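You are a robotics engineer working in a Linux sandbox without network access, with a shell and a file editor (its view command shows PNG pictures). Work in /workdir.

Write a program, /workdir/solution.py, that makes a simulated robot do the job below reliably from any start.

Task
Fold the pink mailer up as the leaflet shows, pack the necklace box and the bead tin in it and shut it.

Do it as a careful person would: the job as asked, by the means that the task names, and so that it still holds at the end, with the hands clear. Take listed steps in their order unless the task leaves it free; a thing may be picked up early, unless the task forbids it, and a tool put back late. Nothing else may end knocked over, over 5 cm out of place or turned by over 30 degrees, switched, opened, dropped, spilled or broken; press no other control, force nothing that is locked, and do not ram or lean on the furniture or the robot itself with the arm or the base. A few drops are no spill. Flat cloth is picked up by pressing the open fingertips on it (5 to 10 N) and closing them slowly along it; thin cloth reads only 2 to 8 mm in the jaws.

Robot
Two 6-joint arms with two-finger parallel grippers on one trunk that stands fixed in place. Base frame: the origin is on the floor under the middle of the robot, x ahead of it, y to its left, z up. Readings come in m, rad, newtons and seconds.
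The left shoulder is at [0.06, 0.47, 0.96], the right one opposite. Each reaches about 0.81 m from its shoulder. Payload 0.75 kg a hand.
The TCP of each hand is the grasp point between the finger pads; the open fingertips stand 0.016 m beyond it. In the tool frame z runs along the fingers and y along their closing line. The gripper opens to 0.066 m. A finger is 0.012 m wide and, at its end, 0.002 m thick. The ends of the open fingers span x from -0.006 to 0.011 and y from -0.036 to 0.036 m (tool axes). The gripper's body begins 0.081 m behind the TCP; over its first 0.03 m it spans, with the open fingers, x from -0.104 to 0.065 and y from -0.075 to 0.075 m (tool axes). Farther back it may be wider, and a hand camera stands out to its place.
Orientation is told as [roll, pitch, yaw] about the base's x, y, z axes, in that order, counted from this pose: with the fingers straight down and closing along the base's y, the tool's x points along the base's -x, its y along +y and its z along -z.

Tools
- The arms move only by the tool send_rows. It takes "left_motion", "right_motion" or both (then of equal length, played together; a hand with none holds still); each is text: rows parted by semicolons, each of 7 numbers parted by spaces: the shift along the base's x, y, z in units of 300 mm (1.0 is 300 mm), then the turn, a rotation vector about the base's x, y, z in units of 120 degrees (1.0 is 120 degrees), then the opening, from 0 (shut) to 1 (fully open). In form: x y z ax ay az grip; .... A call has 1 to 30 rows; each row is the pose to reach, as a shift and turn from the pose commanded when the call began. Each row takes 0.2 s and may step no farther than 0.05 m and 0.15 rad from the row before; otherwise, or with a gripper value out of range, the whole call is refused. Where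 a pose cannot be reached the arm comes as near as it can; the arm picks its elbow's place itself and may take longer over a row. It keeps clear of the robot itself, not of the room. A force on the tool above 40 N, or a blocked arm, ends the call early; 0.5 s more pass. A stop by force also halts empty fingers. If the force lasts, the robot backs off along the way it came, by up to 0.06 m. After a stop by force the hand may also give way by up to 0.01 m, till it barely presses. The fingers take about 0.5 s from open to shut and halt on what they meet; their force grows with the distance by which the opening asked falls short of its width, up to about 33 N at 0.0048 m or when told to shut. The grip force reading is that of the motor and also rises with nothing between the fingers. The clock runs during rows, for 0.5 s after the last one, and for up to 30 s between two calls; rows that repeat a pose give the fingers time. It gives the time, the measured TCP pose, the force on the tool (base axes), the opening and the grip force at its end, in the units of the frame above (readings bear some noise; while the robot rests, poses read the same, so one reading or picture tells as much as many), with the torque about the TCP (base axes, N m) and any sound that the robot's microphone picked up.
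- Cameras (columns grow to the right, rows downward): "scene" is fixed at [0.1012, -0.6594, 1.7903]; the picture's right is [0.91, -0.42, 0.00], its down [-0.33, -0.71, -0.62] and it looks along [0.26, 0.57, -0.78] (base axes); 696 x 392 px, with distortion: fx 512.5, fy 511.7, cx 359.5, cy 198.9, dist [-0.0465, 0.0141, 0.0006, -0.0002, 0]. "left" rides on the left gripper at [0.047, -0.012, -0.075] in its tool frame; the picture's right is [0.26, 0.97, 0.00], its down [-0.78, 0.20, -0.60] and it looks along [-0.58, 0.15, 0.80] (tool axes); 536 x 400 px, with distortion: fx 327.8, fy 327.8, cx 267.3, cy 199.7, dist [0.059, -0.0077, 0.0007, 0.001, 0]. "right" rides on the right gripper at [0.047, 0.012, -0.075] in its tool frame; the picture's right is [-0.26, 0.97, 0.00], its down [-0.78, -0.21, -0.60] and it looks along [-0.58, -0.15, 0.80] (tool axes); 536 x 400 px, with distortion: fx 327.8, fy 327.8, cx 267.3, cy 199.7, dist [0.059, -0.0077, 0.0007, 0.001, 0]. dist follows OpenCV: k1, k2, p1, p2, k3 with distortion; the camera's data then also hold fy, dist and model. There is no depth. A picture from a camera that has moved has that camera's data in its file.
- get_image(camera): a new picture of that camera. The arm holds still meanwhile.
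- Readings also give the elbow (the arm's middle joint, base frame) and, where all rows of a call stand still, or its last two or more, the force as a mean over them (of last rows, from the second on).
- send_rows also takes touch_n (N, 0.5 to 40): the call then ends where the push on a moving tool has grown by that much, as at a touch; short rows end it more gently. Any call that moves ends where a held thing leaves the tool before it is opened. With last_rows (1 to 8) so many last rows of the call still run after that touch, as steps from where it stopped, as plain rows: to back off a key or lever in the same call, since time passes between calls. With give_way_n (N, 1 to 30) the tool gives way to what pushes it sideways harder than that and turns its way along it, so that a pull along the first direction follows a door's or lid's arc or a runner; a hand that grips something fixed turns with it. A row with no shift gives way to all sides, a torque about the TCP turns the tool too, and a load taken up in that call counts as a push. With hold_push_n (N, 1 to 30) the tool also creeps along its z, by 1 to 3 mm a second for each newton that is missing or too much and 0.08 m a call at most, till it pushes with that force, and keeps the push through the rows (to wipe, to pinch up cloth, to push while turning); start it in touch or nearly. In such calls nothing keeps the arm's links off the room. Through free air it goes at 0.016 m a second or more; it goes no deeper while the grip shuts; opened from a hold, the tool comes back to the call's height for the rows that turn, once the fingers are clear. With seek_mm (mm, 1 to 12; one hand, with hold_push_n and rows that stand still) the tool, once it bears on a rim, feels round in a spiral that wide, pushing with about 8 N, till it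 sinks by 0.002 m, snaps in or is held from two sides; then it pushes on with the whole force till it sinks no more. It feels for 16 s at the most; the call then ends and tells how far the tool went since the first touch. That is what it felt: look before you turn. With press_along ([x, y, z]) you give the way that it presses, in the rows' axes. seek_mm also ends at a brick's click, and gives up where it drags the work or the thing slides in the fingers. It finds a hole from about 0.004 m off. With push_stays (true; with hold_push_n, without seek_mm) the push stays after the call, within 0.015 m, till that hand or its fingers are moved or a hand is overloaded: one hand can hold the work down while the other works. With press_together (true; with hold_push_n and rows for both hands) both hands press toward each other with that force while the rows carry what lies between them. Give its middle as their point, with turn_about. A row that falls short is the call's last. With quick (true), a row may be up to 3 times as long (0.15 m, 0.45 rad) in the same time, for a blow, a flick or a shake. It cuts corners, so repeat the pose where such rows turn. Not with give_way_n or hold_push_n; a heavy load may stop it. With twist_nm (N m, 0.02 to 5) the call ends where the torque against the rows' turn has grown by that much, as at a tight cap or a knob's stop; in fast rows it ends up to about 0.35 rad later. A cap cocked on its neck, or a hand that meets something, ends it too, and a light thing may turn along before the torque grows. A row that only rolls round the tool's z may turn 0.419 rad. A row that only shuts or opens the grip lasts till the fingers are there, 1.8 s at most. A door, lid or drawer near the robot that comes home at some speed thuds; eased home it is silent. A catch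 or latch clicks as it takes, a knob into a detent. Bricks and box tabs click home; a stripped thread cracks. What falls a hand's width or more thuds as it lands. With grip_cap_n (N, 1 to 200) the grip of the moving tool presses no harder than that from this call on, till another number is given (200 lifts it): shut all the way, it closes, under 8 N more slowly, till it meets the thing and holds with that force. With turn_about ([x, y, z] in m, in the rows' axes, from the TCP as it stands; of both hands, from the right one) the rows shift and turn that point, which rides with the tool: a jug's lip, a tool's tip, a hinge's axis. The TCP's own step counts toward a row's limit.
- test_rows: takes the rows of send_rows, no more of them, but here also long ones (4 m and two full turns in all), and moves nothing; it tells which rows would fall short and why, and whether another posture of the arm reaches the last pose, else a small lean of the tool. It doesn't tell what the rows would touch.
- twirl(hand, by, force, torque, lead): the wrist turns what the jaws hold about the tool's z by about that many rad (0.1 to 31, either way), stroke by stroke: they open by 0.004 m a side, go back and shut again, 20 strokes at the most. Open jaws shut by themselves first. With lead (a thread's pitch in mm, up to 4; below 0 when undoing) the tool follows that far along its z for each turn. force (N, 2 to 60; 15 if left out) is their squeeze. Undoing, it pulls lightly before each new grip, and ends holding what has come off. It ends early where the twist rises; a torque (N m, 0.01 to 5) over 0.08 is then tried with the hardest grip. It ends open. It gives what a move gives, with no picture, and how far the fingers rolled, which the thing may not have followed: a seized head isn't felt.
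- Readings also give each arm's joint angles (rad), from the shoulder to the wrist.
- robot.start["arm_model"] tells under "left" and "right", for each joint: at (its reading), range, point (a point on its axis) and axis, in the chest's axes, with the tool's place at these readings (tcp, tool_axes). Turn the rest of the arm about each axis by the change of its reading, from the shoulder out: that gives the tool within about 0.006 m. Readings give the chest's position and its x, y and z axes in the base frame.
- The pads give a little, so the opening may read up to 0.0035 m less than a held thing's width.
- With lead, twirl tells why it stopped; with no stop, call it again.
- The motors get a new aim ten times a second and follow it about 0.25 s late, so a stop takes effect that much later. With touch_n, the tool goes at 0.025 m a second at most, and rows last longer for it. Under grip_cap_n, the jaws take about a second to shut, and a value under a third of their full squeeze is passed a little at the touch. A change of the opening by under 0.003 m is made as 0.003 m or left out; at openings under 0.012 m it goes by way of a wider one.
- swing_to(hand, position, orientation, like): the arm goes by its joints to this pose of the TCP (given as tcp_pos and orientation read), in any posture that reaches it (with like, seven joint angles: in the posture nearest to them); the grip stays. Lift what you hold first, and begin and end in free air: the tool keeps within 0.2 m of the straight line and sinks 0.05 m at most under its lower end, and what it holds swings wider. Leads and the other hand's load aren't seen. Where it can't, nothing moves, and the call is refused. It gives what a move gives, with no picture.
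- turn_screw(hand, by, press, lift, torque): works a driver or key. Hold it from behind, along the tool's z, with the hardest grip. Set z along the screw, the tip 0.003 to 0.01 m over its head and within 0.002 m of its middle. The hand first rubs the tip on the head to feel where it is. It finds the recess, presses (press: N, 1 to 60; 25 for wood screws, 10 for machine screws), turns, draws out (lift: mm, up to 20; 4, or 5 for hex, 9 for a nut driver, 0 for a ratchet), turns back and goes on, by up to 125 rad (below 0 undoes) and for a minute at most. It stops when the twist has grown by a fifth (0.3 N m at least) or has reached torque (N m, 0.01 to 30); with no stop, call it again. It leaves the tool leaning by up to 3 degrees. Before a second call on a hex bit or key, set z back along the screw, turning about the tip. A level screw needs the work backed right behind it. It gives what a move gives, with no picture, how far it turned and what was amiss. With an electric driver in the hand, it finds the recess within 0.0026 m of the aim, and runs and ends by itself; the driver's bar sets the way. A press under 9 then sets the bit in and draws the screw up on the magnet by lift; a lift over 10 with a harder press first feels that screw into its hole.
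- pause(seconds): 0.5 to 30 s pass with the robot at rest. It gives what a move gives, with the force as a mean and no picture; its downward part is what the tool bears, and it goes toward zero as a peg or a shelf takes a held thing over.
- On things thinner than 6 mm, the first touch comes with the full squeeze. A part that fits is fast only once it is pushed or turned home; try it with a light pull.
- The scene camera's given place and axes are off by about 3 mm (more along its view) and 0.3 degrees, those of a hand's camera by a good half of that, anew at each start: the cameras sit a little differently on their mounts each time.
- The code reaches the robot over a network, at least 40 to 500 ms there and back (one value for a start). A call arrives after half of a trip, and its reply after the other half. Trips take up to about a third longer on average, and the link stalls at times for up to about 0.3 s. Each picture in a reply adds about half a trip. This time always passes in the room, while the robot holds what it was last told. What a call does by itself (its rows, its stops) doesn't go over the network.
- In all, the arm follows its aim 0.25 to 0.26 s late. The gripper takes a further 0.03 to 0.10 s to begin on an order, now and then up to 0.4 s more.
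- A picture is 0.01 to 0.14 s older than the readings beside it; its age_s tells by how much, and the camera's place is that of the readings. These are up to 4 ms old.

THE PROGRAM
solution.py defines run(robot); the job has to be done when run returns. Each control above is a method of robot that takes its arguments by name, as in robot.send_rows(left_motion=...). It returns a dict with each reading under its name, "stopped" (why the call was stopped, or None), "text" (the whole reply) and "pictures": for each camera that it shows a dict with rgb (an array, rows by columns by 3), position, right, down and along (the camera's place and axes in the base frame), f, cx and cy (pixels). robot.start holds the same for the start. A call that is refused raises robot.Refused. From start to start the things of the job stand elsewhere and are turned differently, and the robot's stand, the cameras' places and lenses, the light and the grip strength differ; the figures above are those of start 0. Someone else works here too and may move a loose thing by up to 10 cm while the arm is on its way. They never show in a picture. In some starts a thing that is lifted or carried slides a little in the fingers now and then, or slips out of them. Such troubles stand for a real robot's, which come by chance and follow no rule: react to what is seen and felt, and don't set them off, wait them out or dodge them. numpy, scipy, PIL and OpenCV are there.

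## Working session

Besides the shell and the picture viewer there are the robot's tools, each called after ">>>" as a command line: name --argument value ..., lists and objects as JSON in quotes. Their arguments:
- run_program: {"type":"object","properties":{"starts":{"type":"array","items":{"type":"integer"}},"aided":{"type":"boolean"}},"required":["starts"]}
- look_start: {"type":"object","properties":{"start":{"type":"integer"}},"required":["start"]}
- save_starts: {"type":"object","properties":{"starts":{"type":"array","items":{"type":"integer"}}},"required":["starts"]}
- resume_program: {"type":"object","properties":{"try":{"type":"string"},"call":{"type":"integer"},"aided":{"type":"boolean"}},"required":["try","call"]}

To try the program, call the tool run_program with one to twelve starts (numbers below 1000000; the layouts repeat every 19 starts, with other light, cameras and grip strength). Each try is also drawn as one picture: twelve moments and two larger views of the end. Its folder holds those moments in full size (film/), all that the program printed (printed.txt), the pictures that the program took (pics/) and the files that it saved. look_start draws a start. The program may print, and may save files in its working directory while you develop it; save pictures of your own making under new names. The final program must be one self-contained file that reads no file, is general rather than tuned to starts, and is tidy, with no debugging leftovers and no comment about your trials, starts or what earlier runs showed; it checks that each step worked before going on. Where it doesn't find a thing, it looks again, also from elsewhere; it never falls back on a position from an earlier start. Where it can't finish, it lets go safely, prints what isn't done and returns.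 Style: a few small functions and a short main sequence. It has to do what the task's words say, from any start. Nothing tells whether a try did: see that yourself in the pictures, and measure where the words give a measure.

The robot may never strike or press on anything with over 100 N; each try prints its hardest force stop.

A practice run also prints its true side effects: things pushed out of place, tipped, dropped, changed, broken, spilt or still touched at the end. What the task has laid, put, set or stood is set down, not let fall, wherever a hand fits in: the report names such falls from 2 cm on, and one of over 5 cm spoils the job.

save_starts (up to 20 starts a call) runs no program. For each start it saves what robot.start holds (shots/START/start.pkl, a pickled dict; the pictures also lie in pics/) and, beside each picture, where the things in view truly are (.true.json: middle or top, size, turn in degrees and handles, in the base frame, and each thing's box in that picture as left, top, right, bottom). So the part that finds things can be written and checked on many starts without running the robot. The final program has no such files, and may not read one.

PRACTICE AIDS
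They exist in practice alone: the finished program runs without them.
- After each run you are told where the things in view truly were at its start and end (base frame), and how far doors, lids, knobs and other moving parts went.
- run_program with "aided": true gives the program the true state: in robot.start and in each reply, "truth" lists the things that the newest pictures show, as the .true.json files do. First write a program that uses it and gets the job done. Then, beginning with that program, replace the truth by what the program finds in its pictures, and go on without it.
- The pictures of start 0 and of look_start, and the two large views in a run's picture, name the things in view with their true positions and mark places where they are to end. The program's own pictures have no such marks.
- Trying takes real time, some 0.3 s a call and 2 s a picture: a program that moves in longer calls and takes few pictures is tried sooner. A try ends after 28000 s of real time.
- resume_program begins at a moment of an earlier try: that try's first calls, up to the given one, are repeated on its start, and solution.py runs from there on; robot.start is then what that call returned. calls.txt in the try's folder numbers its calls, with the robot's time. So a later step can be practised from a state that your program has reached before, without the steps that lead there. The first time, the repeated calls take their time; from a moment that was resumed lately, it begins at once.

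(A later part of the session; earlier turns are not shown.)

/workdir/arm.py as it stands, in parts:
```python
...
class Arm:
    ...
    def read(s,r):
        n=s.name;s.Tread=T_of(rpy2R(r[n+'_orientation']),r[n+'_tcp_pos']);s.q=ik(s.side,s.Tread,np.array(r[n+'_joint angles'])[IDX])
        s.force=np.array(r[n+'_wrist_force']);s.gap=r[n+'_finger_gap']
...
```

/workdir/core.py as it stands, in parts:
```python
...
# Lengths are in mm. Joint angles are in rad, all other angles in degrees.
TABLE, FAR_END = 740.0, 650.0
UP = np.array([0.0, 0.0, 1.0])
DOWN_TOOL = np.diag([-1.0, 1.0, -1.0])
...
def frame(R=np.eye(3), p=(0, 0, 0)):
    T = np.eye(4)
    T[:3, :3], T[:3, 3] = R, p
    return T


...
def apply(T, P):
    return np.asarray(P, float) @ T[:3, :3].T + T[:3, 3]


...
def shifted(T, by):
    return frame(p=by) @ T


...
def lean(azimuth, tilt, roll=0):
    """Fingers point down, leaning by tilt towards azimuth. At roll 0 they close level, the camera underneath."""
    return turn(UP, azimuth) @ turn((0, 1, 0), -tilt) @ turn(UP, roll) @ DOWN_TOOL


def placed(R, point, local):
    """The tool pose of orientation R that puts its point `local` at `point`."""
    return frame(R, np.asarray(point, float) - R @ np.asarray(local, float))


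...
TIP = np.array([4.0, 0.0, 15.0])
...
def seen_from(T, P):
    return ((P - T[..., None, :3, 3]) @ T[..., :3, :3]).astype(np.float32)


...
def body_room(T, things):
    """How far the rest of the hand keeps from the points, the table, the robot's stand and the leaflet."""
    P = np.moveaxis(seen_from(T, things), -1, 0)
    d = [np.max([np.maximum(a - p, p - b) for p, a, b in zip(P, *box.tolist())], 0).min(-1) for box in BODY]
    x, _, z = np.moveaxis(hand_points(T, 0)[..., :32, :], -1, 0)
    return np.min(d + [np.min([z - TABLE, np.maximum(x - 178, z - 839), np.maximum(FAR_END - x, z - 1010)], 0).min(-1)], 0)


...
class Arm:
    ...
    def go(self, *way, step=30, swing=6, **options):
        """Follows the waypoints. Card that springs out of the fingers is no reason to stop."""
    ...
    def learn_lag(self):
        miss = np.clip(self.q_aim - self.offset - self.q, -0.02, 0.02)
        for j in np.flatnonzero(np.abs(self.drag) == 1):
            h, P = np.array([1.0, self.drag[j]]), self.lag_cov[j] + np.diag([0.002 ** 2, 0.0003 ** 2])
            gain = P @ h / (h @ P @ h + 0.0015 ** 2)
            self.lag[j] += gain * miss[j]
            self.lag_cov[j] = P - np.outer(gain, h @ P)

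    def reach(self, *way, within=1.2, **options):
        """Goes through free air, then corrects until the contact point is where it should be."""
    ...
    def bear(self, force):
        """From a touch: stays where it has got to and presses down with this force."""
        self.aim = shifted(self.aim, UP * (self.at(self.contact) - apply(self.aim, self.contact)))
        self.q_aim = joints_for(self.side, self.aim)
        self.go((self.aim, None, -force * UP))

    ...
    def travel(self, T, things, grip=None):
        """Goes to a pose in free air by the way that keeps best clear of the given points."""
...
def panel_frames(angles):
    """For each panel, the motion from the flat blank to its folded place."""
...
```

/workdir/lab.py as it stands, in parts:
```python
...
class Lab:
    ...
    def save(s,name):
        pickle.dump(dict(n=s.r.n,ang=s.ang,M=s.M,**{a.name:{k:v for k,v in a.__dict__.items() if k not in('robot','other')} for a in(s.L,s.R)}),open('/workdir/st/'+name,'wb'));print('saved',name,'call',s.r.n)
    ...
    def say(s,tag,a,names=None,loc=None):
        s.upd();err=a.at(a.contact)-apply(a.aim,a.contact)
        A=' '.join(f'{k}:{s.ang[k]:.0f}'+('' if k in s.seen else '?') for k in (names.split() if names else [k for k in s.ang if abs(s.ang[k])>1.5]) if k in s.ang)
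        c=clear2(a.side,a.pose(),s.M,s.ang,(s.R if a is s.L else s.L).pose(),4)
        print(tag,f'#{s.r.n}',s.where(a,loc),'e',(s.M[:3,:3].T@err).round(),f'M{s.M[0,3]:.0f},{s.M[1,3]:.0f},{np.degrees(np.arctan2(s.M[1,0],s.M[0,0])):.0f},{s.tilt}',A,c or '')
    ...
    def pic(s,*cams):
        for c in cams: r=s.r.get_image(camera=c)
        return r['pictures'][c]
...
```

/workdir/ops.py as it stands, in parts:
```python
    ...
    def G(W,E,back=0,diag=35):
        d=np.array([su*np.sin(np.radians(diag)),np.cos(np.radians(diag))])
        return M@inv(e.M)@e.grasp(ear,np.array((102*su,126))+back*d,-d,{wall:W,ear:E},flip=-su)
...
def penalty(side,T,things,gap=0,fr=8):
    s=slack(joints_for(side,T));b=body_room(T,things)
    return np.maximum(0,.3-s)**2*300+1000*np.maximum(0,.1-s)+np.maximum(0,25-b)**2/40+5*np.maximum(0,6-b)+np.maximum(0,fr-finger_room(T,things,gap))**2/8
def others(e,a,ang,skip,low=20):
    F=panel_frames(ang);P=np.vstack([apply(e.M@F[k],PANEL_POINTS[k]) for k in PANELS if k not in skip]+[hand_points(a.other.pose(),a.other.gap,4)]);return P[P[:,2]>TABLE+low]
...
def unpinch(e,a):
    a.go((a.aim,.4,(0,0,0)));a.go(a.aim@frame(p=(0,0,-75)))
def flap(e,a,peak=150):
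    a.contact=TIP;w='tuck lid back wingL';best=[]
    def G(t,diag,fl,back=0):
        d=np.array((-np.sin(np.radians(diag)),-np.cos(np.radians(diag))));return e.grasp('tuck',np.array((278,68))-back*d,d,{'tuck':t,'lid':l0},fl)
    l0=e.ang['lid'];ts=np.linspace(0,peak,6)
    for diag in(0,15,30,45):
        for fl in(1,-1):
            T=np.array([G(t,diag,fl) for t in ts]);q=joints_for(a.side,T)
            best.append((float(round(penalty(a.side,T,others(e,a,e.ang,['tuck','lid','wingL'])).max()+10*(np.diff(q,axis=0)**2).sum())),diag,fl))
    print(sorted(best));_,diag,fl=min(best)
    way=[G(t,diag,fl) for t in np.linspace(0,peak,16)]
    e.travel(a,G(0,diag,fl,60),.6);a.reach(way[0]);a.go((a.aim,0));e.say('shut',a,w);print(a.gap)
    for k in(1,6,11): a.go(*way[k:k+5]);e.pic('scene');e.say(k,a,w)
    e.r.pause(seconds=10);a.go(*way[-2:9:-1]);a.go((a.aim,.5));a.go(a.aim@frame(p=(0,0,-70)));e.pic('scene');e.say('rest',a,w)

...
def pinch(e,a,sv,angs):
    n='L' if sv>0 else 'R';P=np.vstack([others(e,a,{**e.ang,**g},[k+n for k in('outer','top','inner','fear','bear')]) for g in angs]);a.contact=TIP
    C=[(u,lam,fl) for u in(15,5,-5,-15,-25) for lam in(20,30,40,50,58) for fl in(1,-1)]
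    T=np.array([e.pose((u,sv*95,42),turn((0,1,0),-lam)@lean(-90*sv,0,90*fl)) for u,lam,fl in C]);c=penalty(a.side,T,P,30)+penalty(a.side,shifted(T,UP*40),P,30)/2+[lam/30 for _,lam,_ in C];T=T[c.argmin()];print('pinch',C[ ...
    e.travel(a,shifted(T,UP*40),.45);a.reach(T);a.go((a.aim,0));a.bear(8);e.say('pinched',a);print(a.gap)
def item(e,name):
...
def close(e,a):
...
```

View /workdir/v/a.png

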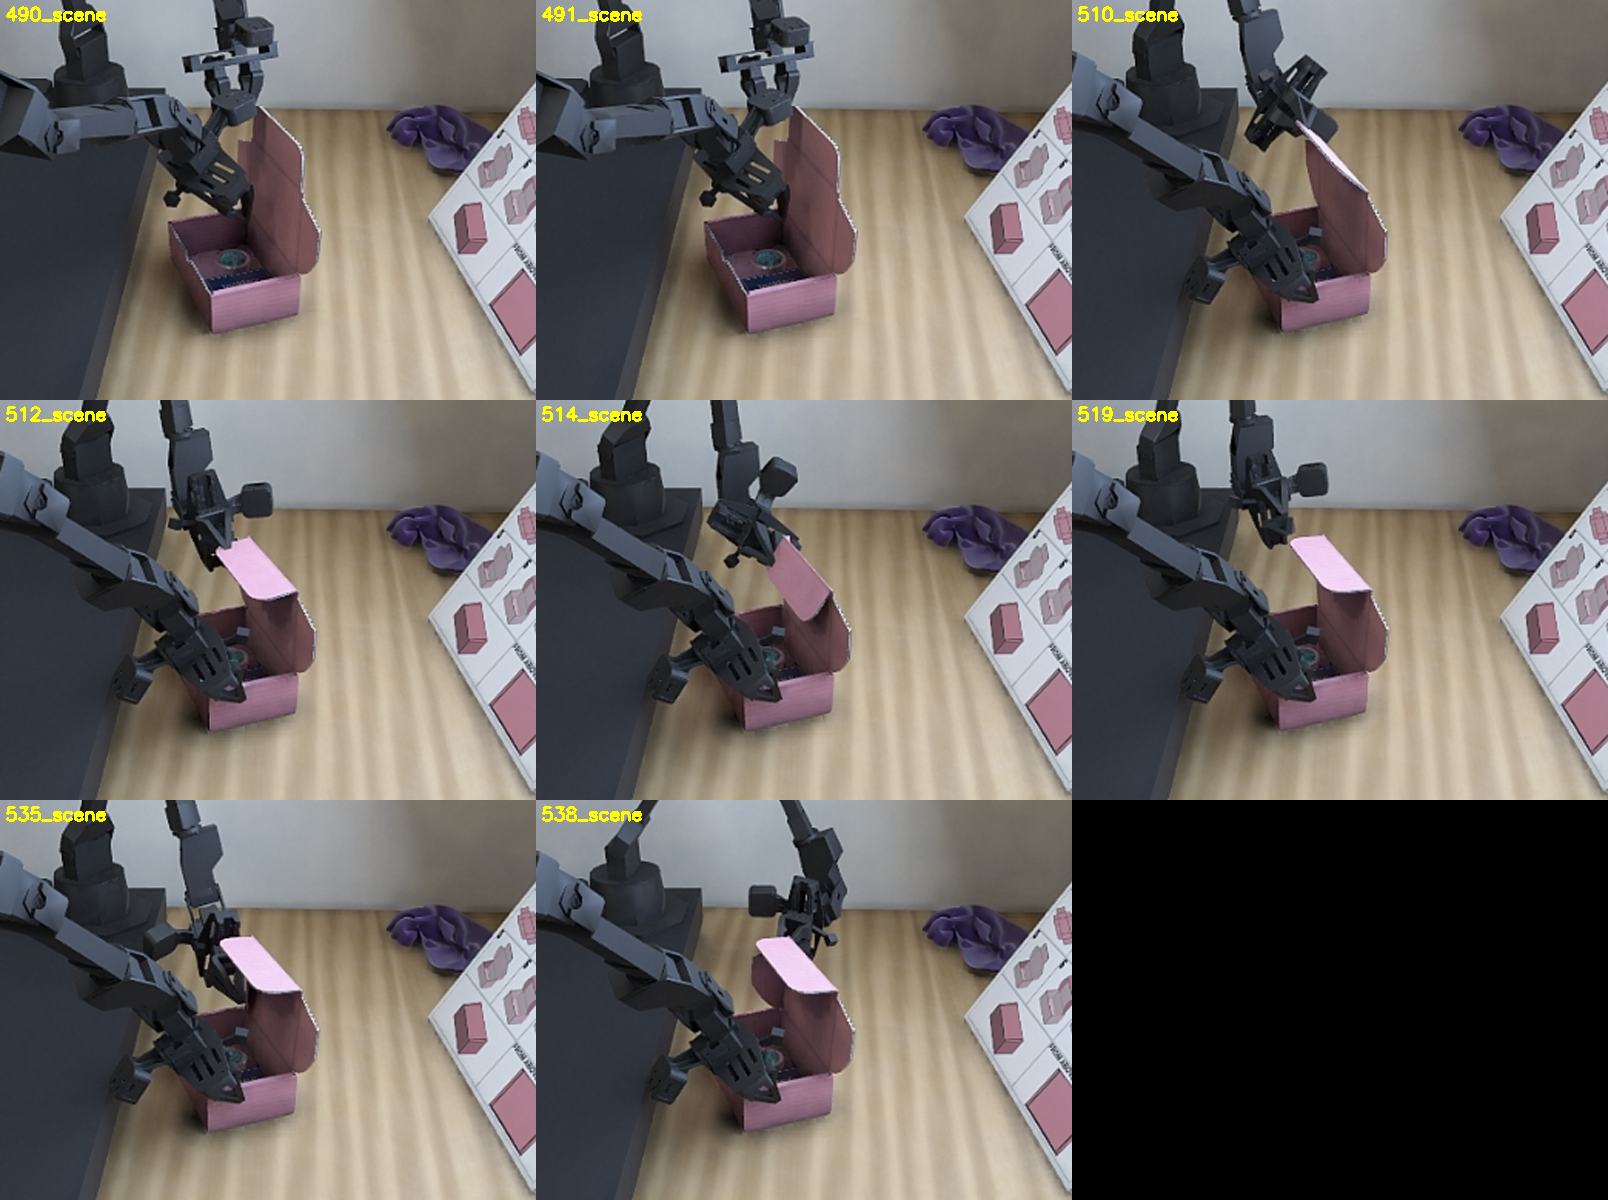

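```bash
cd /workdir && python3 - <<'EOF'
s=open('core.py').read()
s=s.replace('''    P = np.moveaxis(seen_from(T, things), -1, 0)
''','''    P = np.moveaxis(seen_from(T, np.vstack([things, STAND_EDGE])), -1, 0)
''').replace("np.maximum(x - 178, z - 839)","np.maximum(x - STAND_X, z - STAND_Z)").replace("TABLE, FAR_END = 740.0, 650.0\n","TABLE, FAR_END, STAND_X, STAND_Z = 740.0, 650.0, 180.0, 842.0\nSTAND_EDGE = np.array([(STAND_X, y, STAND_Z) for y in range(-500, 600, 18)])\n")
open('core.py','w').write(s)
EOF
cat >> ops.py <<'EOF'
def crimp(e,a,sv,peak=160):
    a.contact=TIP;name='wing'+('L' if sv>0 else 'R');w=name+' lid tuck back';t0=e.ang[name]-18;F=e.M@panel_frames(e.ang)['lid']
    def W(t,az,tilt,roll):
        c,s=np.cos(np.radians(t)),np.sin(np.radians(t));front=33*s+np.interp(t,(0,90,150),(-6,0,3));back=min(front,np.interp(t,(120,peak),(-8,0)));g=front-back
        O=e.M[:3,:3]@lean(-90*sv+az,tilt,roll);return placed(O,apply(F,(164,sv*(86.7+33*c+2*s),(front+back)/2)),TIP),g/66
    ts=np.linspace(t0,peak,13);P=others(e,a,e.ang,[name,'lid'])
    C=sorted((float(round(penalty(a.side,np.array([W(t,*k)[0] for t in ts[::4]]),P,30).max()+abs(k[0])/3+(70-k[1])/10)),k) for k in[(az,tilt,r) for az in(0,) for tilt in(45,55,65,75) for r in(0,180)]);print(C);k=C[0][1]
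    way=[W(t,*k) for t in ts]
    e.travel(a,way[0][0]@frame(p=(0,0,-45)),0);a.reach(way[0])
    for i in(1,4,7,10): a.go(*way[i:i+3],step=6);e.say(round(ts[i+2]),a,w);a.learn_lag()
    e.pic('scene');e.say('peak',a,w);print(a.gap)
    e.r.pause(seconds=10);a.go(*way[-2:6:-1],way[7][0]@frame(p=(0,0,-60)),step=10);e.pic('scene');e.say('rest',a,w)
EOF
cat > solution.py <<'EOF'
import sys;sys.path.insert(0,'/workdir')
from ops import *
def run(robot):
    e=Lab(robot,'g2');L,R=e.L,e.R
    pinch(e,L,1,[{}]);unpinch(e,R)
    crimp(e,R,-1,160);e.save('g3')
    e.travel(R,frame(lean(60,20,0),(330,-200,900)));unpinch(e,L);e.save('g4')
    close(e,L)
EOF
```

```text
(no output)
```

>>> resume_program --try "050_start10" --call 472 --aided true

```text
start 10: the program crashed; ended at 1016 s after 16 calls; force stops 0; side effects: order box left side is still touched; order box left inner is still touched; picture: runs/051_start10/film.png
truly, at the start (base frame, m): pink mailer middle [0.315, 0.112, 0.741], turned -89.0 degrees; necklace box middle [0.33, -0.316, 0.758], turned 129.0 degrees; pink mailer inside top [0.319, 0.112, 0.743], turned -89.0 degrees; bead tin middle [0.415, -0.257, 0.757], turned -55.0 degrees; pink mailer front wall middle [0.222, 0.11, 0.741], turned to 0.0 degrees (shut 90.0, open 0.0); pink mailer right outer wall middle [0.317, -0.018, 0.741], turned to 0.0 degrees (shut 90.0, open 0.0); pink mailer right front ear middle [0.226, -0.012, 0.741], turned to -0.0 degrees (shut 90.0, open 0.0); pink mailer right wall top middle [0.318, -0.052, 0.741], turned to 0.0 degrees (shut 90.0, open 0.0); pink mailer right inner wall middle [0.319, -0.087, 0.741], turned to 0.0 degrees (shut 90.0, open 0.0); pink mailer back wall middle [0.408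, 0.114, 0.741], turned to -0.0 degrees (shut 90.0, open 0.0); pink mailer right back ear middle [0.409, -0.008, 0.741], turned to 0.0 degrees (shut 90.0, open 0.0); blue bead board middle [0.362, -0.294, 0.744], turned 125.0 degrees; pink mailer left front ear middle [0.22, 0.233, 0.741], turned to -0.0 degrees (shut 90.0, open 0.0); pink mailer left outer wall middle [0.312, 0.242, 0.741], turned to 0.0 degrees (shut 90.0, open 0.0); pink mailer left back ear middle [0.404, 0.237, 0.741], turned to 0.0 degrees (shut 90.0, open 0.0); pink mailer left wall top middle [0.311, 0.277, 0.741], turned to 0.0 degrees (shut 90.0, open 0.0)
truly, at the end (base frame, m): pink mailer middle [0.316, 0.085, 0.742], turned -68.0 degrees; necklace box middle [0.331, 0.059, 0.753], turned -69.0 degrees; pink mailer inside top [0.32, 0.087, 0.743], turned -68.0 degrees; bead tin middle [0.318, 0.124, 0.752], turned -22.0 degrees; pink mailer left front ear middle [0.249, 0.161, 0.772], turned to 89.6 degrees (shut 90.0, open 0.0); pink mailer left wall top middle [0.281, 0.174, 0.805], turned to 81.4 degrees (shut 90.0, open 0.0); pink mailer left inner wall middle [0.282, 0.171, 0.774], turned to 98.9 degrees (shut 90.0, open 0.0); pink mailer left outer wall middle [0.279, 0.177, 0.773], turned to 89.7 degrees (shut 90.0, open 0.0); pink mailer right wall top middle [0.351, -0.003, 0.805], turned to 81.1 degrees (shut 90.0, open 0.0); pink mailer right front ear middle [0.319, -0.016, 0.772], turned to 89.5 degrees (shut 90.0, open 0.0); pink mailer left lid wing middle [0.322, 0.18, 0.866], turned to 92.9 degrees (shut 90.0, open 0.0); pink mailer front wall middle [0.258, 0.062, 0.773], turned to 89.5 degrees (shut 90.0, open 0.0); pink mailer right inner wall middle [0.35, 0.0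, 0.775], turned to 98.2 degrees (shut 90.0, open 0.0); pink mailer right outer wall middle [0.352, -0.006, 0.773], turned to 89.6 degrees (shut 90.0, open 0.0); pink mailer right lid wing middle [0.417, 0.007, 0.865], turned to -0.6 degrees (shut 90.0, open 0.0); pink mailer back wall middle [0.373, 0.108, 0.773], turned to 89.2 degrees (shut 90.0, open 0.0)
truly, parts that move: pink mailer front wall turns from 90 (shut) to 0 (open) degrees: 0 at the start, 0 to 89.5 on the way, 89.5 at the end; pink mailer right outer wall turns from 90 (shut) to 0 (open) degrees: 0 at the start, 0 to 90 on the way, 89.6 at the end; pink mailer right front ear turns from 90 (shut) to 0 (open) degrees: -0 at the start, -0 to 89.5 on the way, 89.5 at the end; pink mailer right wall top turns from 90 (shut) to 0 (open) degrees: 0 at the start, 0 to 81.1 on the way, 81.1 at the end; pink mailer right inner wall turns from 90 (shut) to 0 (open) degrees: 0 at the start, 0 to 98.2 on the way, 98.2 at the end; pink mailer back wall turns from 90 (shut) to 0 (open) degrees: -0 at the start, -0 to 91.2 on the way, 89.2 at the end; pink mailer right back ear turns from 90 (shut) to 0 (open) degrees: 0 at the start, 0 to 0 on the way, 0 at the end; pink mailer left front ear turns from 90 (shut) to 0 (open) degrees: -0 at the start, -0 to 89.6 on the way, 89.6 at the end
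pinch (-25, 20, -1) 41
pinched #485 [-25.   94.4  42.8] e [-1.  1. -0.] M316,86,22,0 front:90 outerR:90 fearR:90? topR:81 innerR:99? back:89 bearR:90? fearL:90? outerL:90 bearL:90? topL:81 innerL:99 wingL:93 tuck:87 
8.5
!! 486 ["right hand out of reach, approached as far as the arm can: row 1 (row 1: the arm would meet the robot's body; short by 0.01 m and 0.052 rad)"]
[(2.0, (0, 55, 0)), (2.0, (0, 65, 0)), (2.0, (0, 65, 180)), (3.0, (0, 45, 0)), (4.0, (0, 55, 180)), (5.0, (0, 75, 0)), (6.0, (0, 75, 180)), (11.0, (0, 45, 180))]
Traceback (most recent call last):
  File "solution.py", line 6, in run
    crimp(e,R,-1,160);e.save('g3')
    ~~~~~^^^^^^^^^^^^
  File "/workdir/ops.py", line 241, in crimp
    e.travel(a,way[0][0]@frame(p=(0,0,-45)),0);a.reach(way[0])
    ~~~~~~~~^^^^^^^^^^^^^^^^^^^^^^^^^^^^^^^^^^
  File "/workdir/lab.py", line 59, in travel
    a.travel(T,np.vstack([mailer_points(s.M,s.ang),hand_points(o.pose(),o.gap,4)]),grip)
    ~~~~~~~~^^^^^^^^^^^^^^^^^^^^^^^^^^^^^^^^^^^^^^^^^^^^^^^^^^^^^^^^^^^^^^^^^^^^^^^^^^^^
  File "/workdir/core.py", line 298, in travel
    self.reach((way[0], grip, (0, 0, 0)), *way[1:], step=42, swing=7.5)
    ~~~~~~~~~~^^^^^^^^^^^^^^^^^^^^^^^^^^^^^^^^^^^^^^^^^^^^^^^^^^^^^^^^^
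  File "/workdir/core.py", line 258, in reach
    self.go(*way, **options)
    ~~~~~~~^^^^^^^^^^^^^^^^^
  File "/workdir/core.py", line 229, in go
    reply = self.robot.send_rows(**{self.name + "_motion": self.rows(part)}, **options)
  File "/workdir/lab.py", line 27, in call
    r=f(**kw)
  File "/workdir/dev.py", line 10, in call
    r=getattr(s.r,name)(**kw);s.last=r
Refused: row 7 steps farther than a row can; nothing moved
```

```bash
cd /workdir && sed -i 's/step=42, swing=7.5)/step=33, swing=6.5)/' core.py && echo ok
```

```text
ok
```

>>> resume_program --try "050_start10" --call 472 --aided true

```text
start 10: the program ran to its end; ended at 1106 s after 62 calls; force stops 0; side effects: order box lid is still touched; order box flap is still touched; picture: runs/052_start10/film.png
truly, at the start (base frame, m): pink mailer middle [0.315, 0.112, 0.741], turned -89.0 degrees; necklace box middle [0.33, -0.316, 0.758], turned 129.0 degrees; pink mailer inside top [0.319, 0.112, 0.743], turned -89.0 degrees; bead tin middle [0.415, -0.257, 0.757], turned -55.0 degrees; pink mailer front wall middle [0.222, 0.11, 0.741], turned to 0.0 degrees (shut 90.0, open 0.0); pink mailer right outer wall middle [0.317, -0.018, 0.741], turned to 0.0 degrees (shut 90.0, open 0.0); pink mailer right front ear middle [0.226, -0.012, 0.741], turned to -0.0 degrees (shut 90.0, open 0.0); pink mailer right wall top middle [0.318, -0.052, 0.741], turned to 0.0 degrees (shut 90.0, open 0.0); pink mailer right inner wall middle [0.319, -0.087, 0.741], turned to 0.0 degrees (shut 90.0, open 0.0); pink mailer back wall middle [0.408, 0.114, 0.741], turned to -0.0 degrees (shut 90.0, open 0.0); pink mailer right back ear middle [0.409, -0.008, 0.741], turned to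 0.0 degrees (shut 90.0, open 0.0); blue bead board middle [0.362, -0.294, 0.744], turned 125.0 degrees; pink mailer left front ear middle [0.22, 0.233, 0.741], turned to -0.0 degrees (shut 90.0, open 0.0); pink mailer left outer wall middle [0.312, 0.242, 0.741], turned to 0.0 degrees (shut 90.0, open 0.0); pink mailer left back ear middle [0.404, 0.237, 0.741], turned to 0.0 degrees (shut 90.0, open 0.0); pink mailer left wall top middle [0.311, 0.277, 0.741], turned to 0.0 degrees (shut 90.0, open 0.0)
truly, at the end (base frame, m): pink mailer middle [0.302, 0.084, 0.741], turned -73.0 degrees; necklace box middle [0.312, 0.054, 0.753], turned -75.0 degrees; pink mailer tuck flap middle [0.255, 0.07, 0.82], turned to 115.5 degrees (shut 90.0, open 0.0); pink mailer lid middle [0.306, 0.085, 0.826], turned to 67.5 degrees (shut 90.0, open 0.0); pink mailer front wall middle [0.243, 0.066, 0.773], turned to 89.5 degrees (shut 90.0, open 0.0); pink mailer left lid wing middle [0.273, 0.165, 0.805], turned to 92.7 degrees (shut 90.0, open 0.0); pink mailer right wall top middle [0.329, -0.008, 0.804], turned to 92.2 degrees (shut 90.0, open 0.0); pink mailer left wall top middle [0.275, 0.175, 0.805], turned to 82.5 degrees (shut 90.0, open 0.0); pink mailer left inner wall middle [0.276, 0.171, 0.774], turned to 96.8 degrees (shut 90.0, open 0.0); pink mailer right outer wall middle [0.33, -0.011, 0.773], turned to 89.5 degrees (shut 90.0, open 0.0); pink mailer left outer wall middle [0.274, 0.178, 0.773], turned to 89.6 degrees (shut 90.0, open 0.0); blue bead board middle [0.362, -0.293, 0.744], turned 125.0 degrees; teal t-shirt middle [0.63, -0.387, 0.772], its own corners (two of the hem, then the upper outer ends) [[0.634, -0.466, 0.741], [0.626, -0.394, 0.741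], [0.728, -0.338, 0.741], [0.553, -0.442, 0.741]], the middle of its top edge [0.652, -0.303, 0.745], 20% lying open
truly, parts that move: pink mailer front wall turns from 90 (shut) to 0 (open) degrees: 0 at the start, 0 to 89.5 on the way, 89.5 at the end; pink mailer right outer wall turns from 90 (shut) to 0 (open) degrees: 0 at the start, 0 to 89.7 on the way, 89.5 at the end; pink mailer right front ear turns from 90 (shut) to 0 (open) degrees: -0 at the start, -0 to 89.6 on the way, 89.5 at the end; pink mailer right wall top turns from 90 (shut) to 0 (open) degrees: 0 at the start, 0 to 92.2 on the way, 92.2 at the end; pink mailer right inner wall turns from 90 (shut) to 0 (open) degrees: 0 at the start, 0 to 99.3 on the way, 87.2 at the end; pink mailer back wall turns from 90 (shut) to 0 (open) degrees: -0 at the start, -0 to 91.2 on the way, 91.2 at the end; pink mailer right back ear turns from 90 (shut) to 0 (open) degrees: 0 at the start, 0 to 0 on the way, 0 at the end; pink mailer left front ear turns from 90 (shut) to 0 (open) degrees: -0 at the start, -0 to -0 on the way, -0 at the end
arR:90 topR:81 innerR:99 back:89 bearR:90? fearL:90? outerL:90 bearL:90? topL:82 innerL:99 wingL:93 tuck:88? 
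8.5
!! 486 ["right hand out of reach, approached as far as the arm can: row 1 (row 1: the arm would meet the robot's body; short by 0.01 m and 0.052 rad)"]
[(2.0, (0, 55, 0)), (2.0, (0, 65, 0)), (2.0, (0, 65, 180)), (3.0, (0, 45, 0)), (4.0, (0, 55, 180)), (5.0, (0, 75, 0)), (6.0, (0, 75, 180)), (11.0, (0, 45, 180))]
26 #497 [  69.9 -120.2  103.9] e [ 2. -5.  0.] M316,84,21,0 wingR:10 lid:6 tuck:88? back:91 
71 #498 [  67.1 -112.3  104.4] e [  8. -15.   0.] M314,83,21,1 wingR:21 lid:9 tuck:88? back:91 
115 #499 [ 75.4 -94.3 102.3] e [ 15. -21.  -2.] M313,84,20,1 wingR:20 lid:12 tuck:88? back:91 
160 #500 [ 70.2 -64.7  98.7] e [ 4. -9. -5.] M311,84,20,0 wingR:18 lid:13 tuck:87 back:91 
peak #501 [ 70.2 -64.7  98.7] e [ 4. -9. -5.] M311,84,20,0 wingR:18 lid:13 tuck:87 back:91 
13.700000000000001
rest #504 [  67.9 -119.7  138.5] e [-13.  17.  -0.] M301,82,17,0 wingR:10 lid:8 tuck:87 back:91 
saved g3 call 504
saved g4 call 511
[(33, 0, -1), (68, -15, -1), (75, 15, -1), (156, 30, -1)]
over #520 [ 31.3  -4.5 168.2] e [ 0. -2. -0.] M303,84,19,0 lid:6 tuck:87 wingL:93 wingR:8 back:91 
8 #521 [ 35.6  -4.3 170.3] e [ 1. -3.  2.] M300,82,18,0 lid:7 tuck:87 wingL:93 wingR:8 back:91 
8 #522 [ 36.6  -2.3 167.1] e [ 1. -0.  1.] M299,83,18,0 lid:6 tuck:90 wingL:93 wingR:8 back:91 
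8 #523 [ 36.7  -2.6 166.5] e [ 1. -0.  2.] M299,83,18,0 lid:7 tuck:94 wingL:93 wingR:8 back:91 
8 #524 [ 36.8  -2.7 166.2] e [-0. -1.  3.] M299,83,18,0 lid:7 tuck:102 wingL:93 wingR:8 back:91 
8 #525 [ 37.4  -2.4 165.1] e [-0. -0.  4.] M299,83,18,0 lid:7 tuck:107 wingL:93 wingR:8 back:91 
16 #526 [ 27.5  -2.1 160.5] e [ 2. -1.  4.] M298,82,18,0 lid:12 tuck:111 wingL:93 wingR:8 back:91 
24 #527 [ 16.   -1.6 155.4] e [ 3. -0.  5.] M298,82,18,0 lid:19 tuck:112 wingL:93 wingR:8 back:91 
32 #528 [  4.3  -2.4 149.1] e [ 3. -1.  7.] M298,83,18,0 lid:25 tuck:113 wingL:93 wingR:8 back:91 
40 #529 [ -6.6  -2.2 141. ] e [ 2. -0.  8.] M298,83,18,0 lid:33 tuck:113 wingL:93 wingR:5 back:91 
48 #530 [-19.5  -2.1 125.8] e [-2. -1.  4.] M298,83,18,0 lid:44 tuck:114 wingL:93 wingR:1 back:91 
56 #531 [-27.1  -1.7 113.7] e [-2. -0.  4.] M298,83,18,0 lid:51 tuck:116 wingL:93 wingR:-3 back:91 
64 #532 [-33.5  -0.7 100.5] e [-3.  1.  3.] M298,83,18,0 lid:59 tuck:116 wingL:93 wingR:-8 back:91 
72 #533 [-38.7  -0.5  86.7] e [-1.  1.  3.] M302,84,17,0 lid:67 tuck:116 wingL:93 wingR:-13 back:91 
saved h1 call 534
```

```bash
cd /workdir && python3 - <<'EOF'
s=open('ops.py').read()
s=s.replace("    e.travel(a,shifted(T,UP*40),.45);a.reach(T);","""    e.travel(a,shifted(T,UP*45),0);a.reach(shifted(T,UP*32));a.go(shifted(T,UP*24),step=3);a.bear(18);e.pic('scene');e.say('top',a,f'top{n} inner{n}');e.r.pause(seconds=4);a.go((shifted(T,UP*45),0,(0,0,0)));e.pic('scene');e.say('top',a,f'top{n} inner{n}')
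    a.go((a.aim,.45));a.reach(T);""")
s=s.replace("{'tuck':t,'lid':l0},fl)","{'tuck':t,'lid':l0-22*min(1,t/100)},fl)")
s=s.replace("a.go(*way[-2:9:-1]);a.go((a.aim,.5))","a.go(*way[-2:9:-1]);l0+=12;a.go(G(92,diag,fl));a.go((a.aim,.5))")
s+='''
def close2(e,a):
    pass
'''
open('ops.py','w').write(s)
EOF
cat > solution.py <<'EOF'
import sys;sys.path.insert(0,'/workdir')
from ops import *
def run(robot):
    e=Lab(robot,'g0');L,R=e.L,e.R
    pinch(e,R,-1,[dict(tuck=t) for t in(0,40,80,120)])
    flap(e,L);e.save('g1')
    crimp(e,L,1,160);e.save('g2')
    pinch(e,L,1,[{}]);unpinch(e,R)
    crimp(e,R,-1,160);e.save('g3')
    e.travel(R,frame(lean(60,20,0),(330,-200,900)));unpinch(e,L);e.save('g4')
    close(e,L)
EOF
```

```text
(no output)
```

>>> resume_program --try "049_start10" --call 424 --aided true

```text
start 10: the program ran to its end; ended at 1132 s after 126 calls; force stops 0; side effects: order box lid is still touched; order box flap is still touched; picture: runs/053_start10/film.png
truly, at the start (base frame, m): pink mailer middle [0.315, 0.112, 0.741], turned -89.0 degrees; necklace box middle [0.33, -0.316, 0.758], turned 129.0 degrees; pink mailer inside top [0.319, 0.112, 0.743], turned -89.0 degrees; bead tin middle [0.415, -0.257, 0.757], turned -55.0 degrees; pink mailer front wall middle [0.222, 0.11, 0.741], turned to 0.0 degrees (shut 90.0, open 0.0); pink mailer right outer wall middle [0.317, -0.018, 0.741], turned to 0.0 degrees (shut 90.0, open 0.0); pink mailer right front ear middle [0.226, -0.012, 0.741], turned to -0.0 degrees (shut 90.0, open 0.0); pink mailer right wall top middle [0.318, -0.052, 0.741], turned to 0.0 degrees (shut 90.0, open 0.0); pink mailer right inner wall middle [0.319, -0.087, 0.741], turned to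 0.0 degrees (shut 90.0, open 0.0); pink mailer back wall middle [0.408, 0.114, 0.741], turned to -0.0 degrees (shut 90.0, open 0.0); pink mailer right back ear middle [0.409, -0.008, 0.741], turned to 0.0 degrees (shut 90.0, open 0.0); blue bead board middle [0.362, -0.294, 0.744], turned 125.0 degrees; pink mailer left front ear middle [0.22, 0.233, 0.741], turned to -0.0 degrees (shut 90.0, open 0.0); pink mailer left outer wall middle [0.312, 0.242, 0.741], turned to 0.0 degrees (shut 90.0, open 0.0); pink mailer left back ear middle [0.404, 0.237, 0.741], turned to 0.0 degrees (shut 90.0, open 0.0); pink mailer left wall top middle [0.311, 0.277, 0.741], turned to 0.0 degrees (shut 90.0, open 0.0)
truly, at the end (base frame, m): pink mailer middle [0.305, 0.077, 0.741], turned -74.0 degrees; necklace box middle [0.316, 0.049, 0.753], turned -75.0 degrees; pink mailer tuck flap middle [0.257, 0.063, 0.818], turned to 114.8 degrees (shut 90.0, open 0.0); pink mailer lid middle [0.309, 0.078, 0.825], turned to 68.4 degrees (shut 90.0, open 0.0); pink mailer front wall middle [0.246, 0.06, 0.773], turned to 90.4 degrees (shut 90.0, open 0.0); pink mailer right wall top middle [0.331, -0.015, 0.804], turned to 92.4 degrees (shut 90.0, open 0.0); pink mailer left wall top middle [0.28, 0.168, 0.805], turned to 81.8 degrees (shut 90.0, open 0.0); pink mailer left inner wall middle [0.281, 0.165, 0.774], turned to 97.4 degrees (shut 90.0, open 0.0); pink mailer right outer wall middle [0.332, -0.018, 0.773], turned to 89.5 degrees (shut 90.0, open 0.0); pink mailer left outer wall middle [0.279, 0.172, 0.773], turned to 89.6 degrees (shut 90.0, open 0.0); blue bead board middle [0.362, -0.293, 0.744], turned 125.0 degrees; teal t-shirt middle [0.63, -0.387, 0.772], its own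 corners (two of the hem, then the upper outer ends) [[0.634, -0.466, 0.741], [0.626, -0.394, 0.741], [0.728, -0.338, 0.741], [0.553, -0.442, 0.741]], the middle of its top edge [0.652, -0.303, 0.745], 20% lying open
truly, parts that move: pink mailer front wall turns from 90 (shut) to 0 (open) degrees: 0 at the start, 0 to 90.4 on the way, 90.4 at the end; pink mailer right outer wall turns from 90 (shut) to 0 (open) degrees: 0 at the start, 0 to 90.4 on the way, 89.5 at the end; pink mailer right front ear turns from 90 (shut) to 0 (open) degrees: -0 at the start, -0 to -0 on the way, -0 at the end; pink mailer right wall top turns from 90 (shut) to 0 (open) degrees: 0 at the start, 0 to 92.4 on the way, 92.4 at the end; pink mailer right inner wall turns from 90 (shut) to 0 (open) degrees: 0 at the start, 0 to 0 on the way, 0 at the end; pink mailer back wall turns from 90 (shut) to 0 (open) degrees: -0 at the start, -0 to 91.2 on the way, 91.2 at the end; pink mailer right back ear turns from 90 (shut) to 0 (open) degrees: 0 at the start, 0 to 0 on the way, 0 at the end; pink mailer left front ear turns from 90 (shut) to 0 (open) degrees: -0 at the start, -0 to -0 on the way, -0 at the end
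 [-2. -2. -0.] M320,83,23,0 front:90 outerR:90 fearR:90? topR:82 innerR:99? back:90 bearR:90? fearL:90? outerL:90 bearL:90? topL:82 innerL:98 wingL:98 tuck:85 
8.6
[(2.0, (0, 55, 0)), (3.0, (0, 45, 0)), (3.0, (0, 65, 0)), (3.0, (0, 65, 180)), (5.0, (0, 55, 180)), (6.0, (0, 75, 0)), (8.0, (0, 75, 180)), (13.0, (0, 45, 180))]
26 #517 [  70.8 -117.8  105.2] e [ 2. -3.  1.] M317,82,21,0 wingR:10 lid:6 tuck:85 back:91 
71 #518 [  67.7 -110.5  104.9] e [  8. -13.   1.] M316,81,21,1 wingR:21 lid:9 tuck:85 back:91 
115 #519 [ 75.3 -93.  102.9] e [ 15. -22.  -1.] M315,81,20,1 wingR:19 lid:12 tuck:85 back:91 
160 #520 [ 70.  -62.  103.7] e [ 5. -7. -0.] M314,82,20,1 wingR:17 lid:13 tuck:85 back:91 
peak #521 [ 70.  -62.  103.7] e [ 5. -7. -0.] M314,82,20,1 wingR:17 lid:13 tuck:85 back:91 
14.0
rest #524 [  73.9 -110.   138.3] e [-12.  18.  -0.] M305,75,15,0 wingR:8 lid:6 tuck:85 back:91 
saved g3 call 524
saved g4 call 531
[(34, 0, -1), (75, 15, -1), (158, 30, -1), (229, -15, -1)]
!! 533 ['left hand out of reach, approached as far as the arm can: row 9 (row 9: the arm is stretched; short by 0.017 m and 0.087 rad)']
over #536 [ 35.4  -1.2 170. ] e [0. 0. 0.] M306,76,16,0 lid:6 tuck:85 wingL:98 wingR:8 back:91 
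6 #537 [ 36.4  -1.  170.2] e [0. 1. 1.] M305,76,16,0 lid:7 tuck:85 wingL:98 wingR:8 back:91 
6 #538 [ 37.5  -0.4 165.6] e [ 1.  1. -2.] M305,76,16,0 lid:7 tuck:92 wingL:98 wingR:8 back:91 
6 #539 [ 37.2  -0.  165.1] e [ 1.  2. -0.] M305,76,16,0 lid:7 tuck:96 wingL:98 wingR:8 back:91 
6 #540 [ 37.8  -0.  163.2] e [ 1.  2. -0.] M305,76,16,0 lid:7 tuck:105 wingL:98 wingR:8 back:91 
6 #541 [ 38.8  -0.3 162.6] e [0. 1. 1.] M305,76,16,0 lid:7 tuck:113 wingL:98 wingR:8 back:91 
15 #542 [ 26.3  -0.9 158.4] e [2. 1. 1.] M305,76,16,0 lid:13 tuck:113 wingL:98 wingR:8 back:91 
23 #543 [ 15.2  -0.6 154. ] e [3. 1. 3.] M305,76,16,0 lid:19 tuck:114 wingL:98 wingR:8 back:91 
31 #544 [  3.7  -1.1 146.8] e [ 4. -0.  4.] M305,76,16,0 lid:26 tuck:115 wingL:98 wingR:8 back:91 
39 #545 [ -7.4  -0.3 138.2] e [3. 1. 5.] M305,76,16,0 lid:34 tuck:115 wingL:98 wingR:5 back:91 
47 #546 [-21.1  -0.  124.3] e [-1.  1.  2.] M305,76,16,0 lid:44 tuck:114 wingL:98 wingR:0 back:91 
56 #547 [-29.2   0.1 111.1] e [-2.  1.  1.] M305,76,16,0 lid:53 tuck:114 wingL:98 wingR:-3 back:91 
64 #548 [-34.6   1.4  99.7] e [-2.  2.  2.] M305,76,16,0 lid:60 tuck:115 wingL:98 wingR:-8 back:91 
72 #549 [-39.5   1.2  85. ] e [-2.  2.  1.] M305,77,16,0 lid:68 tuck:115 wingL:98 wingR:-14 back:91 
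saved h1 call 550
```

```bash
cd /workdir && head -34 runs/053*/printed.txt | cut -c1-150
```

```text
pinch (-5, 50, -1) 6
top #436 [  -3.6 -100.1   67.5] e [ 1. -5. -3.] M322,82,22,0 topR:81 innerR:99? 
top #439 [ -2.5 -99.2  88.6] e [ 3. -3.  2.] M322,83,22,0 topR:81 innerR:99? 
pinched #444 [ -5.5 -96.8  41.4] e [-1.  1. -0.] M319,84,23,0 front:90 outerR:90 fearR:90? topR:82 innerR:99? back:89 bearR:90? fearL:90? outerL:90 be
8.5
[(11.0, 0, -1), (32.0, 15, -1), (536.0, 45, 1), (582.0, 0, 1), (676.0, 45, -1), (719.0, 15, 1), (781.0, 30, -1), (1028.0, 30, 1)]
shut #455 [ 64.3  69.5 215.3] e [ 0.  2. -3.] M319,84,23,0 tuck:-2 lid:2 back:90 wingL:0 
2.0
1 #457 [ 60.4  69.9 207.8] e [-3.  0. -0.] M320,84,22,0 tuck:42 lid:-4 back:88 wingL:0 
6 #459 [ 68.9  70.4 183.5] e [-4.  1.  1.] M320,84,22,0 tuck:92 lid:-12 back:86 wingL:-0 
11 #461 [ 73.5  70.5 154.8] e [-6.  1.  1.] M320,84,22,0 tuck:142 lid:-11 back:85 wingL:-28 
rest #467 [ 57.8 138.8 192.7] e [-2.  2.  6.] M320,85,22,0 tuck:85 lid:-1 back:89 wingL:-14 
saved g1 call 467
[(0.0, (0, 75, 180)), (1.0, (0, 65, 180)), (4.0, (0, 45, 0)), (5.0, (0, 55, 0)), (5.0, (0, 55, 180)), (15.0, (0, 45, 180)), (161.0, (0, 65, 0)), (355.
16 #474 [ 67.5 120.5 106.6] e [-0.  1.  3.] M320,84,22,0 wingL:12 lid:4 tuck:85 back:90 
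64 #475 [ 68.8 104.9 106.1] e [9. 3. 2.] M318,84,23,1 wingL:31 lid:8 tuck:85 back:91 
112 #476 [50.7 74.8 98.7] e [-6. -1. -6.] M319,84,23,1 wingL:118 lid:3 tuck:85 back:91 
160 #477 [ 58.7  58.1 100.9] e [-1.  1. -3.] M319,84,22,1 wingL:163 lid:0 tuck:85 back:90 
peak #478 [ 58.7  58.1 100.9] e [-1.  1. -3.] M319,84,22,1 wingL:163 lid:0 tuck:85 back:90 
12.7
rest #481 [ 52.3 149.7 128.7] e [-3. -3.  9.] M319,84,22,0 wingL:98 lid:-1 tuck:85 back:90 
saved g2 call 481
pinch (-25, 20, -1) 42
travel left 6 0.78 [ 1.2  0.3  2.  -0.5  0.9 -1.2]
top #495 [-24.1  97.5  65.6] e [-1.  1. -1.] M319,83,23,0 topL:81 innerL:98 
top #498 [-22.1  96.9  89.1] e [1. 1. 2.] M319,83,23,0 topL:81 innerL:98 
pinched #505 [-26.   94.6  44.8] e [-2. -2. -0.] M320,83,23,0 front:90 outerR:90 fearR:90? topR:82 innerR:99? back:90 bearR:90? fearL:90? outerL:90 be
8.6
[(2.0, (0, 55, 0)), (3.0, (0, 45, 0)), (3.0, (0, 65, 0)), (3.0, (0, 65, 180)), (5.0, (0, 55, 180)), (6.0, (0, 75, 0)), (8.0, (0, 75, 180)), (13.0, (0,
26 #517 [  70.8 -117.8  105.2] e [ 2. -3.  1.] M317,82,21,0 wingR:10 lid:6 tuck:85 back:91 
71 #518 [  67.7 -110.5  104.9] e [  8. -13.   1.] M316,81,21,1 wingR:21 lid:9 tuck:85 back:91 
115 #519 [ 75.3 -93.  102.9] e [ 15. -22.  -1.] M315,81,20,1 wingR:19 lid:12 tuck:85 back:91 
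160 #520 [ 70.  -62.  103.7] e [ 5. -7. -0.] M314,82,20,1 wingR:17 lid:13 tuck:85 back:91 
peak #521 [ 70.  -62.  103.7] e [ 5. -7. -0.] M314,82,20,1 wingR:17 lid:13 tuck:85 back:91 
```

```bash
cd /workdir && python3 - <<'EOF'
s=open('ops.py').read()
s=s.replace("    e.travel(a,shifted(T,UP*45),0);a.reach(shifted(T,UP*32));a.go(shifted(T,UP*24),step=3);a.bear(18);","    S=shifted(T,-sv*3.5*e.M[:3,1]);e.travel(a,shifted(S,UP*45),.05);a.reach(shifted(S,UP*30));a.go(shifted(S,UP*22),step=3);e.say('touch',a,f'top{n}');a.bear(18);")
s=s.replace("{'tuck':t,'lid':l0-22*min(1,t/100)},fl)","{'tuck':t,'lid':l0-4},fl)").replace("l0+=12;a.go(G(92,diag,fl));","")
s=s.replace("(164,sv*(86.7+33*c+2*s)","(157,sv*(86.7+30*c+2*s)").replace("front=33*s+","front=30*s+").replace("(70-k[1])/10","(80-k[1])/3")
open('ops.py','w').write(s)
EOF
sed -i 's/,160)/,156)/' solution.py
```

```text
(no output)
```

>>> resume_program --try "049_start10" --call 424 --aided true

```text
start 10: the program ran to its end; ended at 1136 s after 128 calls; force stops 0; side effects: order box lid is still touched; order box flap is still touched; picture: runs/054_start10/film.png
truly, at the start (base frame, m): pink mailer middle [0.315, 0.112, 0.741], turned -89.0 degrees; necklace box middle [0.33, -0.316, 0.758], turned 129.0 degrees; pink mailer inside top [0.319, 0.112, 0.743], turned -89.0 degrees; bead tin middle [0.415, -0.257, 0.757], turned -55.0 degrees; pink mailer front wall middle [0.222, 0.11, 0.741], turned to 0.0 degrees (shut 90.0, open 0.0); pink mailer right outer wall middle [0.317, -0.018, 0.741], turned to 0.0 degrees (shut 90.0, open 0.0); pink mailer right front ear middle [0.226, -0.012, 0.741], turned to -0.0 degrees (shut 90.0, open 0.0); pink mailer right wall top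 middle [0.318, -0.052, 0.741], turned to 0.0 degrees (shut 90.0, open 0.0); pink mailer right inner wall middle [0.319, -0.087, 0.741], turned to 0.0 degrees (shut 90.0, open 0.0); pink mailer back wall middle [0.408, 0.114, 0.741], turned to -0.0 degrees (shut 90.0, open 0.0); pink mailer right back ear middle [0.409, -0.008, 0.741], turned to 0.0 degrees (shut 90.0, open 0.0); blue bead board middle [0.362, -0.294, 0.744], turned 125.0 degrees; pink mailer left front ear middle [0.22, 0.233, 0.741], turned to -0.0 degrees (shut 90.0, open 0.0); pink mailer left outer wall middle [0.312, 0.242, 0.741], turned to 0.0 degrees (shut 90.0, open 0.0); pink mailer left back ear middle [0.404, 0.237, 0.741], turned to 0.0 degrees (shut 90.0, open 0.0); pink mailer left wall top middle [0.311, 0.277, 0.741], turned to 0.0 degrees (shut 90.0, open 0.0)
truly, at the end (base frame, m): pink mailer middle [0.295, 0.077, 0.742], turned -73.0 degrees; necklace box middle [0.301, 0.049, 0.753], turned -76.0 degrees; pink mailer tuck flap middle [0.248, 0.063, 0.822], turned to 115.7 degrees (shut 90.0, open 0.0); pink mailer lid middle [0.299, 0.079, 0.827], turned to 66.6 degrees (shut 90.0, open 0.0); pink mailer front wall middle [0.236, 0.06, 0.773], turned to 90.5 degrees (shut 90.0, open 0.0); pink mailer right wall top middle [0.322, -0.014, 0.804], turned to 94.9 degrees (shut 90.0, open 0.0); pink mailer left wall top middle [0.268, 0.168, 0.805], turned to 87.9 degrees (shut 90.0, open 0.0); pink mailer right outer wall middle [0.323, -0.017, 0.773], turned to 89.6 degrees (shut 90.0, open 0.0); pink mailer left inner wall middle [0.269, 0.165, 0.774], turned to 91.5 degrees (shut 90.0, open 0.0); pink mailer left outer wall middle [0.267, 0.172, 0.773], turned to 89.6 degrees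 (shut 90.0, open 0.0); blue bead board middle [0.362, -0.293, 0.744], turned 125.0 degrees; teal t-shirt middle [0.63, -0.387, 0.772], its own corners (two of the hem, then the upper outer ends) [[0.634, -0.466, 0.741], [0.626, -0.394, 0.741], [0.728, -0.338, 0.741], [0.553, -0.442, 0.741]], the middle of its top edge [0.652, -0.303, 0.745], 20% lying open
truly, parts that move: pink mailer front wall turns from 90 (shut) to 0 (open) degrees: 0 at the start, 0 to 90.6 on the way, 90.5 at the end; pink mailer right outer wall turns from 90 (shut) to 0 (open) degrees: 0 at the start, 0 to 90.1 on the way, 89.6 at the end; pink mailer right front ear turns from 90 (shut) to 0 (open) degrees: -0 at the start, -0 to -0 on the way, -0 at the end; pink mailer right wall top turns from 90 (shut) to 0 (open) degrees: 0 at the start, 0 to 94.9 on the way, 94.9 at the end; pink mailer right inner wall turns from 90 (shut) to 0 (open) degrees: 0 at the start, 0 to 0 on the way, 0 at the end; pink mailer back wall turns from 90 (shut) to 0 (open) degrees: -0 at the start, -0 to 91.2 on the way, 91.2 at the end; pink mailer right back ear turns from 90 (shut) to 0 (open) degrees: 0 at the start, 0 to 0 on the way, 0 at the end; pink mailer left front ear turns from 90 (shut) to 0 (open) degrees: -0 at the start, -0 to -0 on the way, -0 at the end
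arR:90? topR:93 innerR:99? back:90 bearR:90? fearL:90? outerL:90 bearL:90? topL:89 innerL:92 wingL:95 tuck:87 
8.6
[(7.0, (0, 65, 0)), (7.0, (0, 65, 180)), (8.0, (0, 75, 0)), (9.0, (0, 55, 0)), (11.0, (0, 75, 180)), (12.0, (0, 55, 180)), (13.0, (0, 45, 0)), (31.0, (0, 45, 180))]
25 #518 [  66.7 -117.5   99.6] e [ 2. -3.  3.] M311,84,23,0 wingR:12 lid:6 tuck:87 back:91 
69 #519 [  67.8 -111.1   98.9] e [ 10. -14.   2.] M310,83,22,1 wingR:22 lid:8 tuck:87 back:91 
112 #520 [  74.2 -100.1   97.7] e [ 17. -25.   1.] M309,83,22,1 wingR:22 lid:9 tuck:87 back:91 
156 #521 [ 71.8 -78.2  96.2] e [ 12. -18.  -1.] M308,85,22,1 wingR:23 lid:9 tuck:87 back:91 
peak #522 [ 71.8 -78.2  96.2] e [ 12. -18.  -1.] M308,85,22,1 wingR:23 lid:9 tuck:87 back:91 
14.6
rest #525 [  76.2 -114.4  121.4] e [-15.  18.  -1.] M295,75,15,0 wingR:23? lid:2 tuck:86 back:91 
saved g3 call 525
saved g4 call 532
[(34, 0, -1), (76, 15, -1), (159, 30, -1), (263, -15, -1)]
!! 534 ['left hand out of reach, approached as far as the arm can: row 9 (row 9: the arm is stretched; short by 0.009 m and 0.035 rad)']
over #538 [ 38.6  -5.  171.4] e [1. 0. 1.] M300,79,19,0 lid:2 tuck:87 wingL:95 wingR:23? back:91 
2 #539 [ 45.9  -3.7 171.8] e [ 1. -0.  1.] M294,76,18,0 lid:2 tuck:87 wingL:95 wingR:23? back:91 
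2 #540 [ 45.8  -3.7 167. ] e [ 1. -0. -2.] M294,76,18,0 lid:2 tuck:92 wingL:95 wingR:23? back:91 
2 #541 [ 46.9  -3.4 166.7] e [ 2.  0. -0.] M294,76,18,0 lid:2 tuck:98 wingL:95 wingR:23? back:91 
2 #542 [ 47.1  -3.2 165.2] e [ 1. -0.  0.] M294,76,17,0 lid:2 tuck:104 wingL:95 wingR:23? back:91 
2 #543 [ 47.6  -3.5 164.7] e [ 1. -1.  2.] M294,76,17,0 lid:2 tuck:112 wingL:95 wingR:23? back:91 
11 #544 [ 33.6  -4.  162.1] e [ 2. -2.  3.] M294,76,17,0 lid:8 tuck:112 wingL:95 wingR:23? back:91 
20 #545 [ 22.2  -3.6 157.7] e [ 3. -2.  4.] M293,75,17,0 lid:15 tuck:114 wingL:95 wingR:23? back:91 
28 #546 [  9.6  -3.7 151.2] e [ 4. -3.  5.] M293,75,17,0 lid:22 tuck:114 wingL:95 wingR:23? back:91 
37 #547 [ -4.5  -3.2 141.5] e [ 1. -3.  5.] M293,75,17,0 lid:32 tuck:114 wingL:95 wingR:23? back:91 
46 #548 [-17.4  -3.6 129.5] e [-1. -4.  5.] M293,75,17,0 lid:41 tuck:114 wingL:95 wingR:23? back:91 
55 #549 [-26.5  -3.3 116.1] e [-2. -4.  4.] M293,75,17,0 lid:50 tuck:116 wingL:95 wingR:23? back:91 
63 #550 [-33.8  -2.4 102.7] e [-2. -1.  4.] M294,77,17,0 lid:58 tuck:116 wingL:95 wingR:23? back:91 
72 #551 [-38.9  -2.2  88.5] e [-2. -2.  5.] M295,77,17,0 lid:66 tuck:116 wingL:95 wingR:23? back:91 
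saved h1 call 552
```

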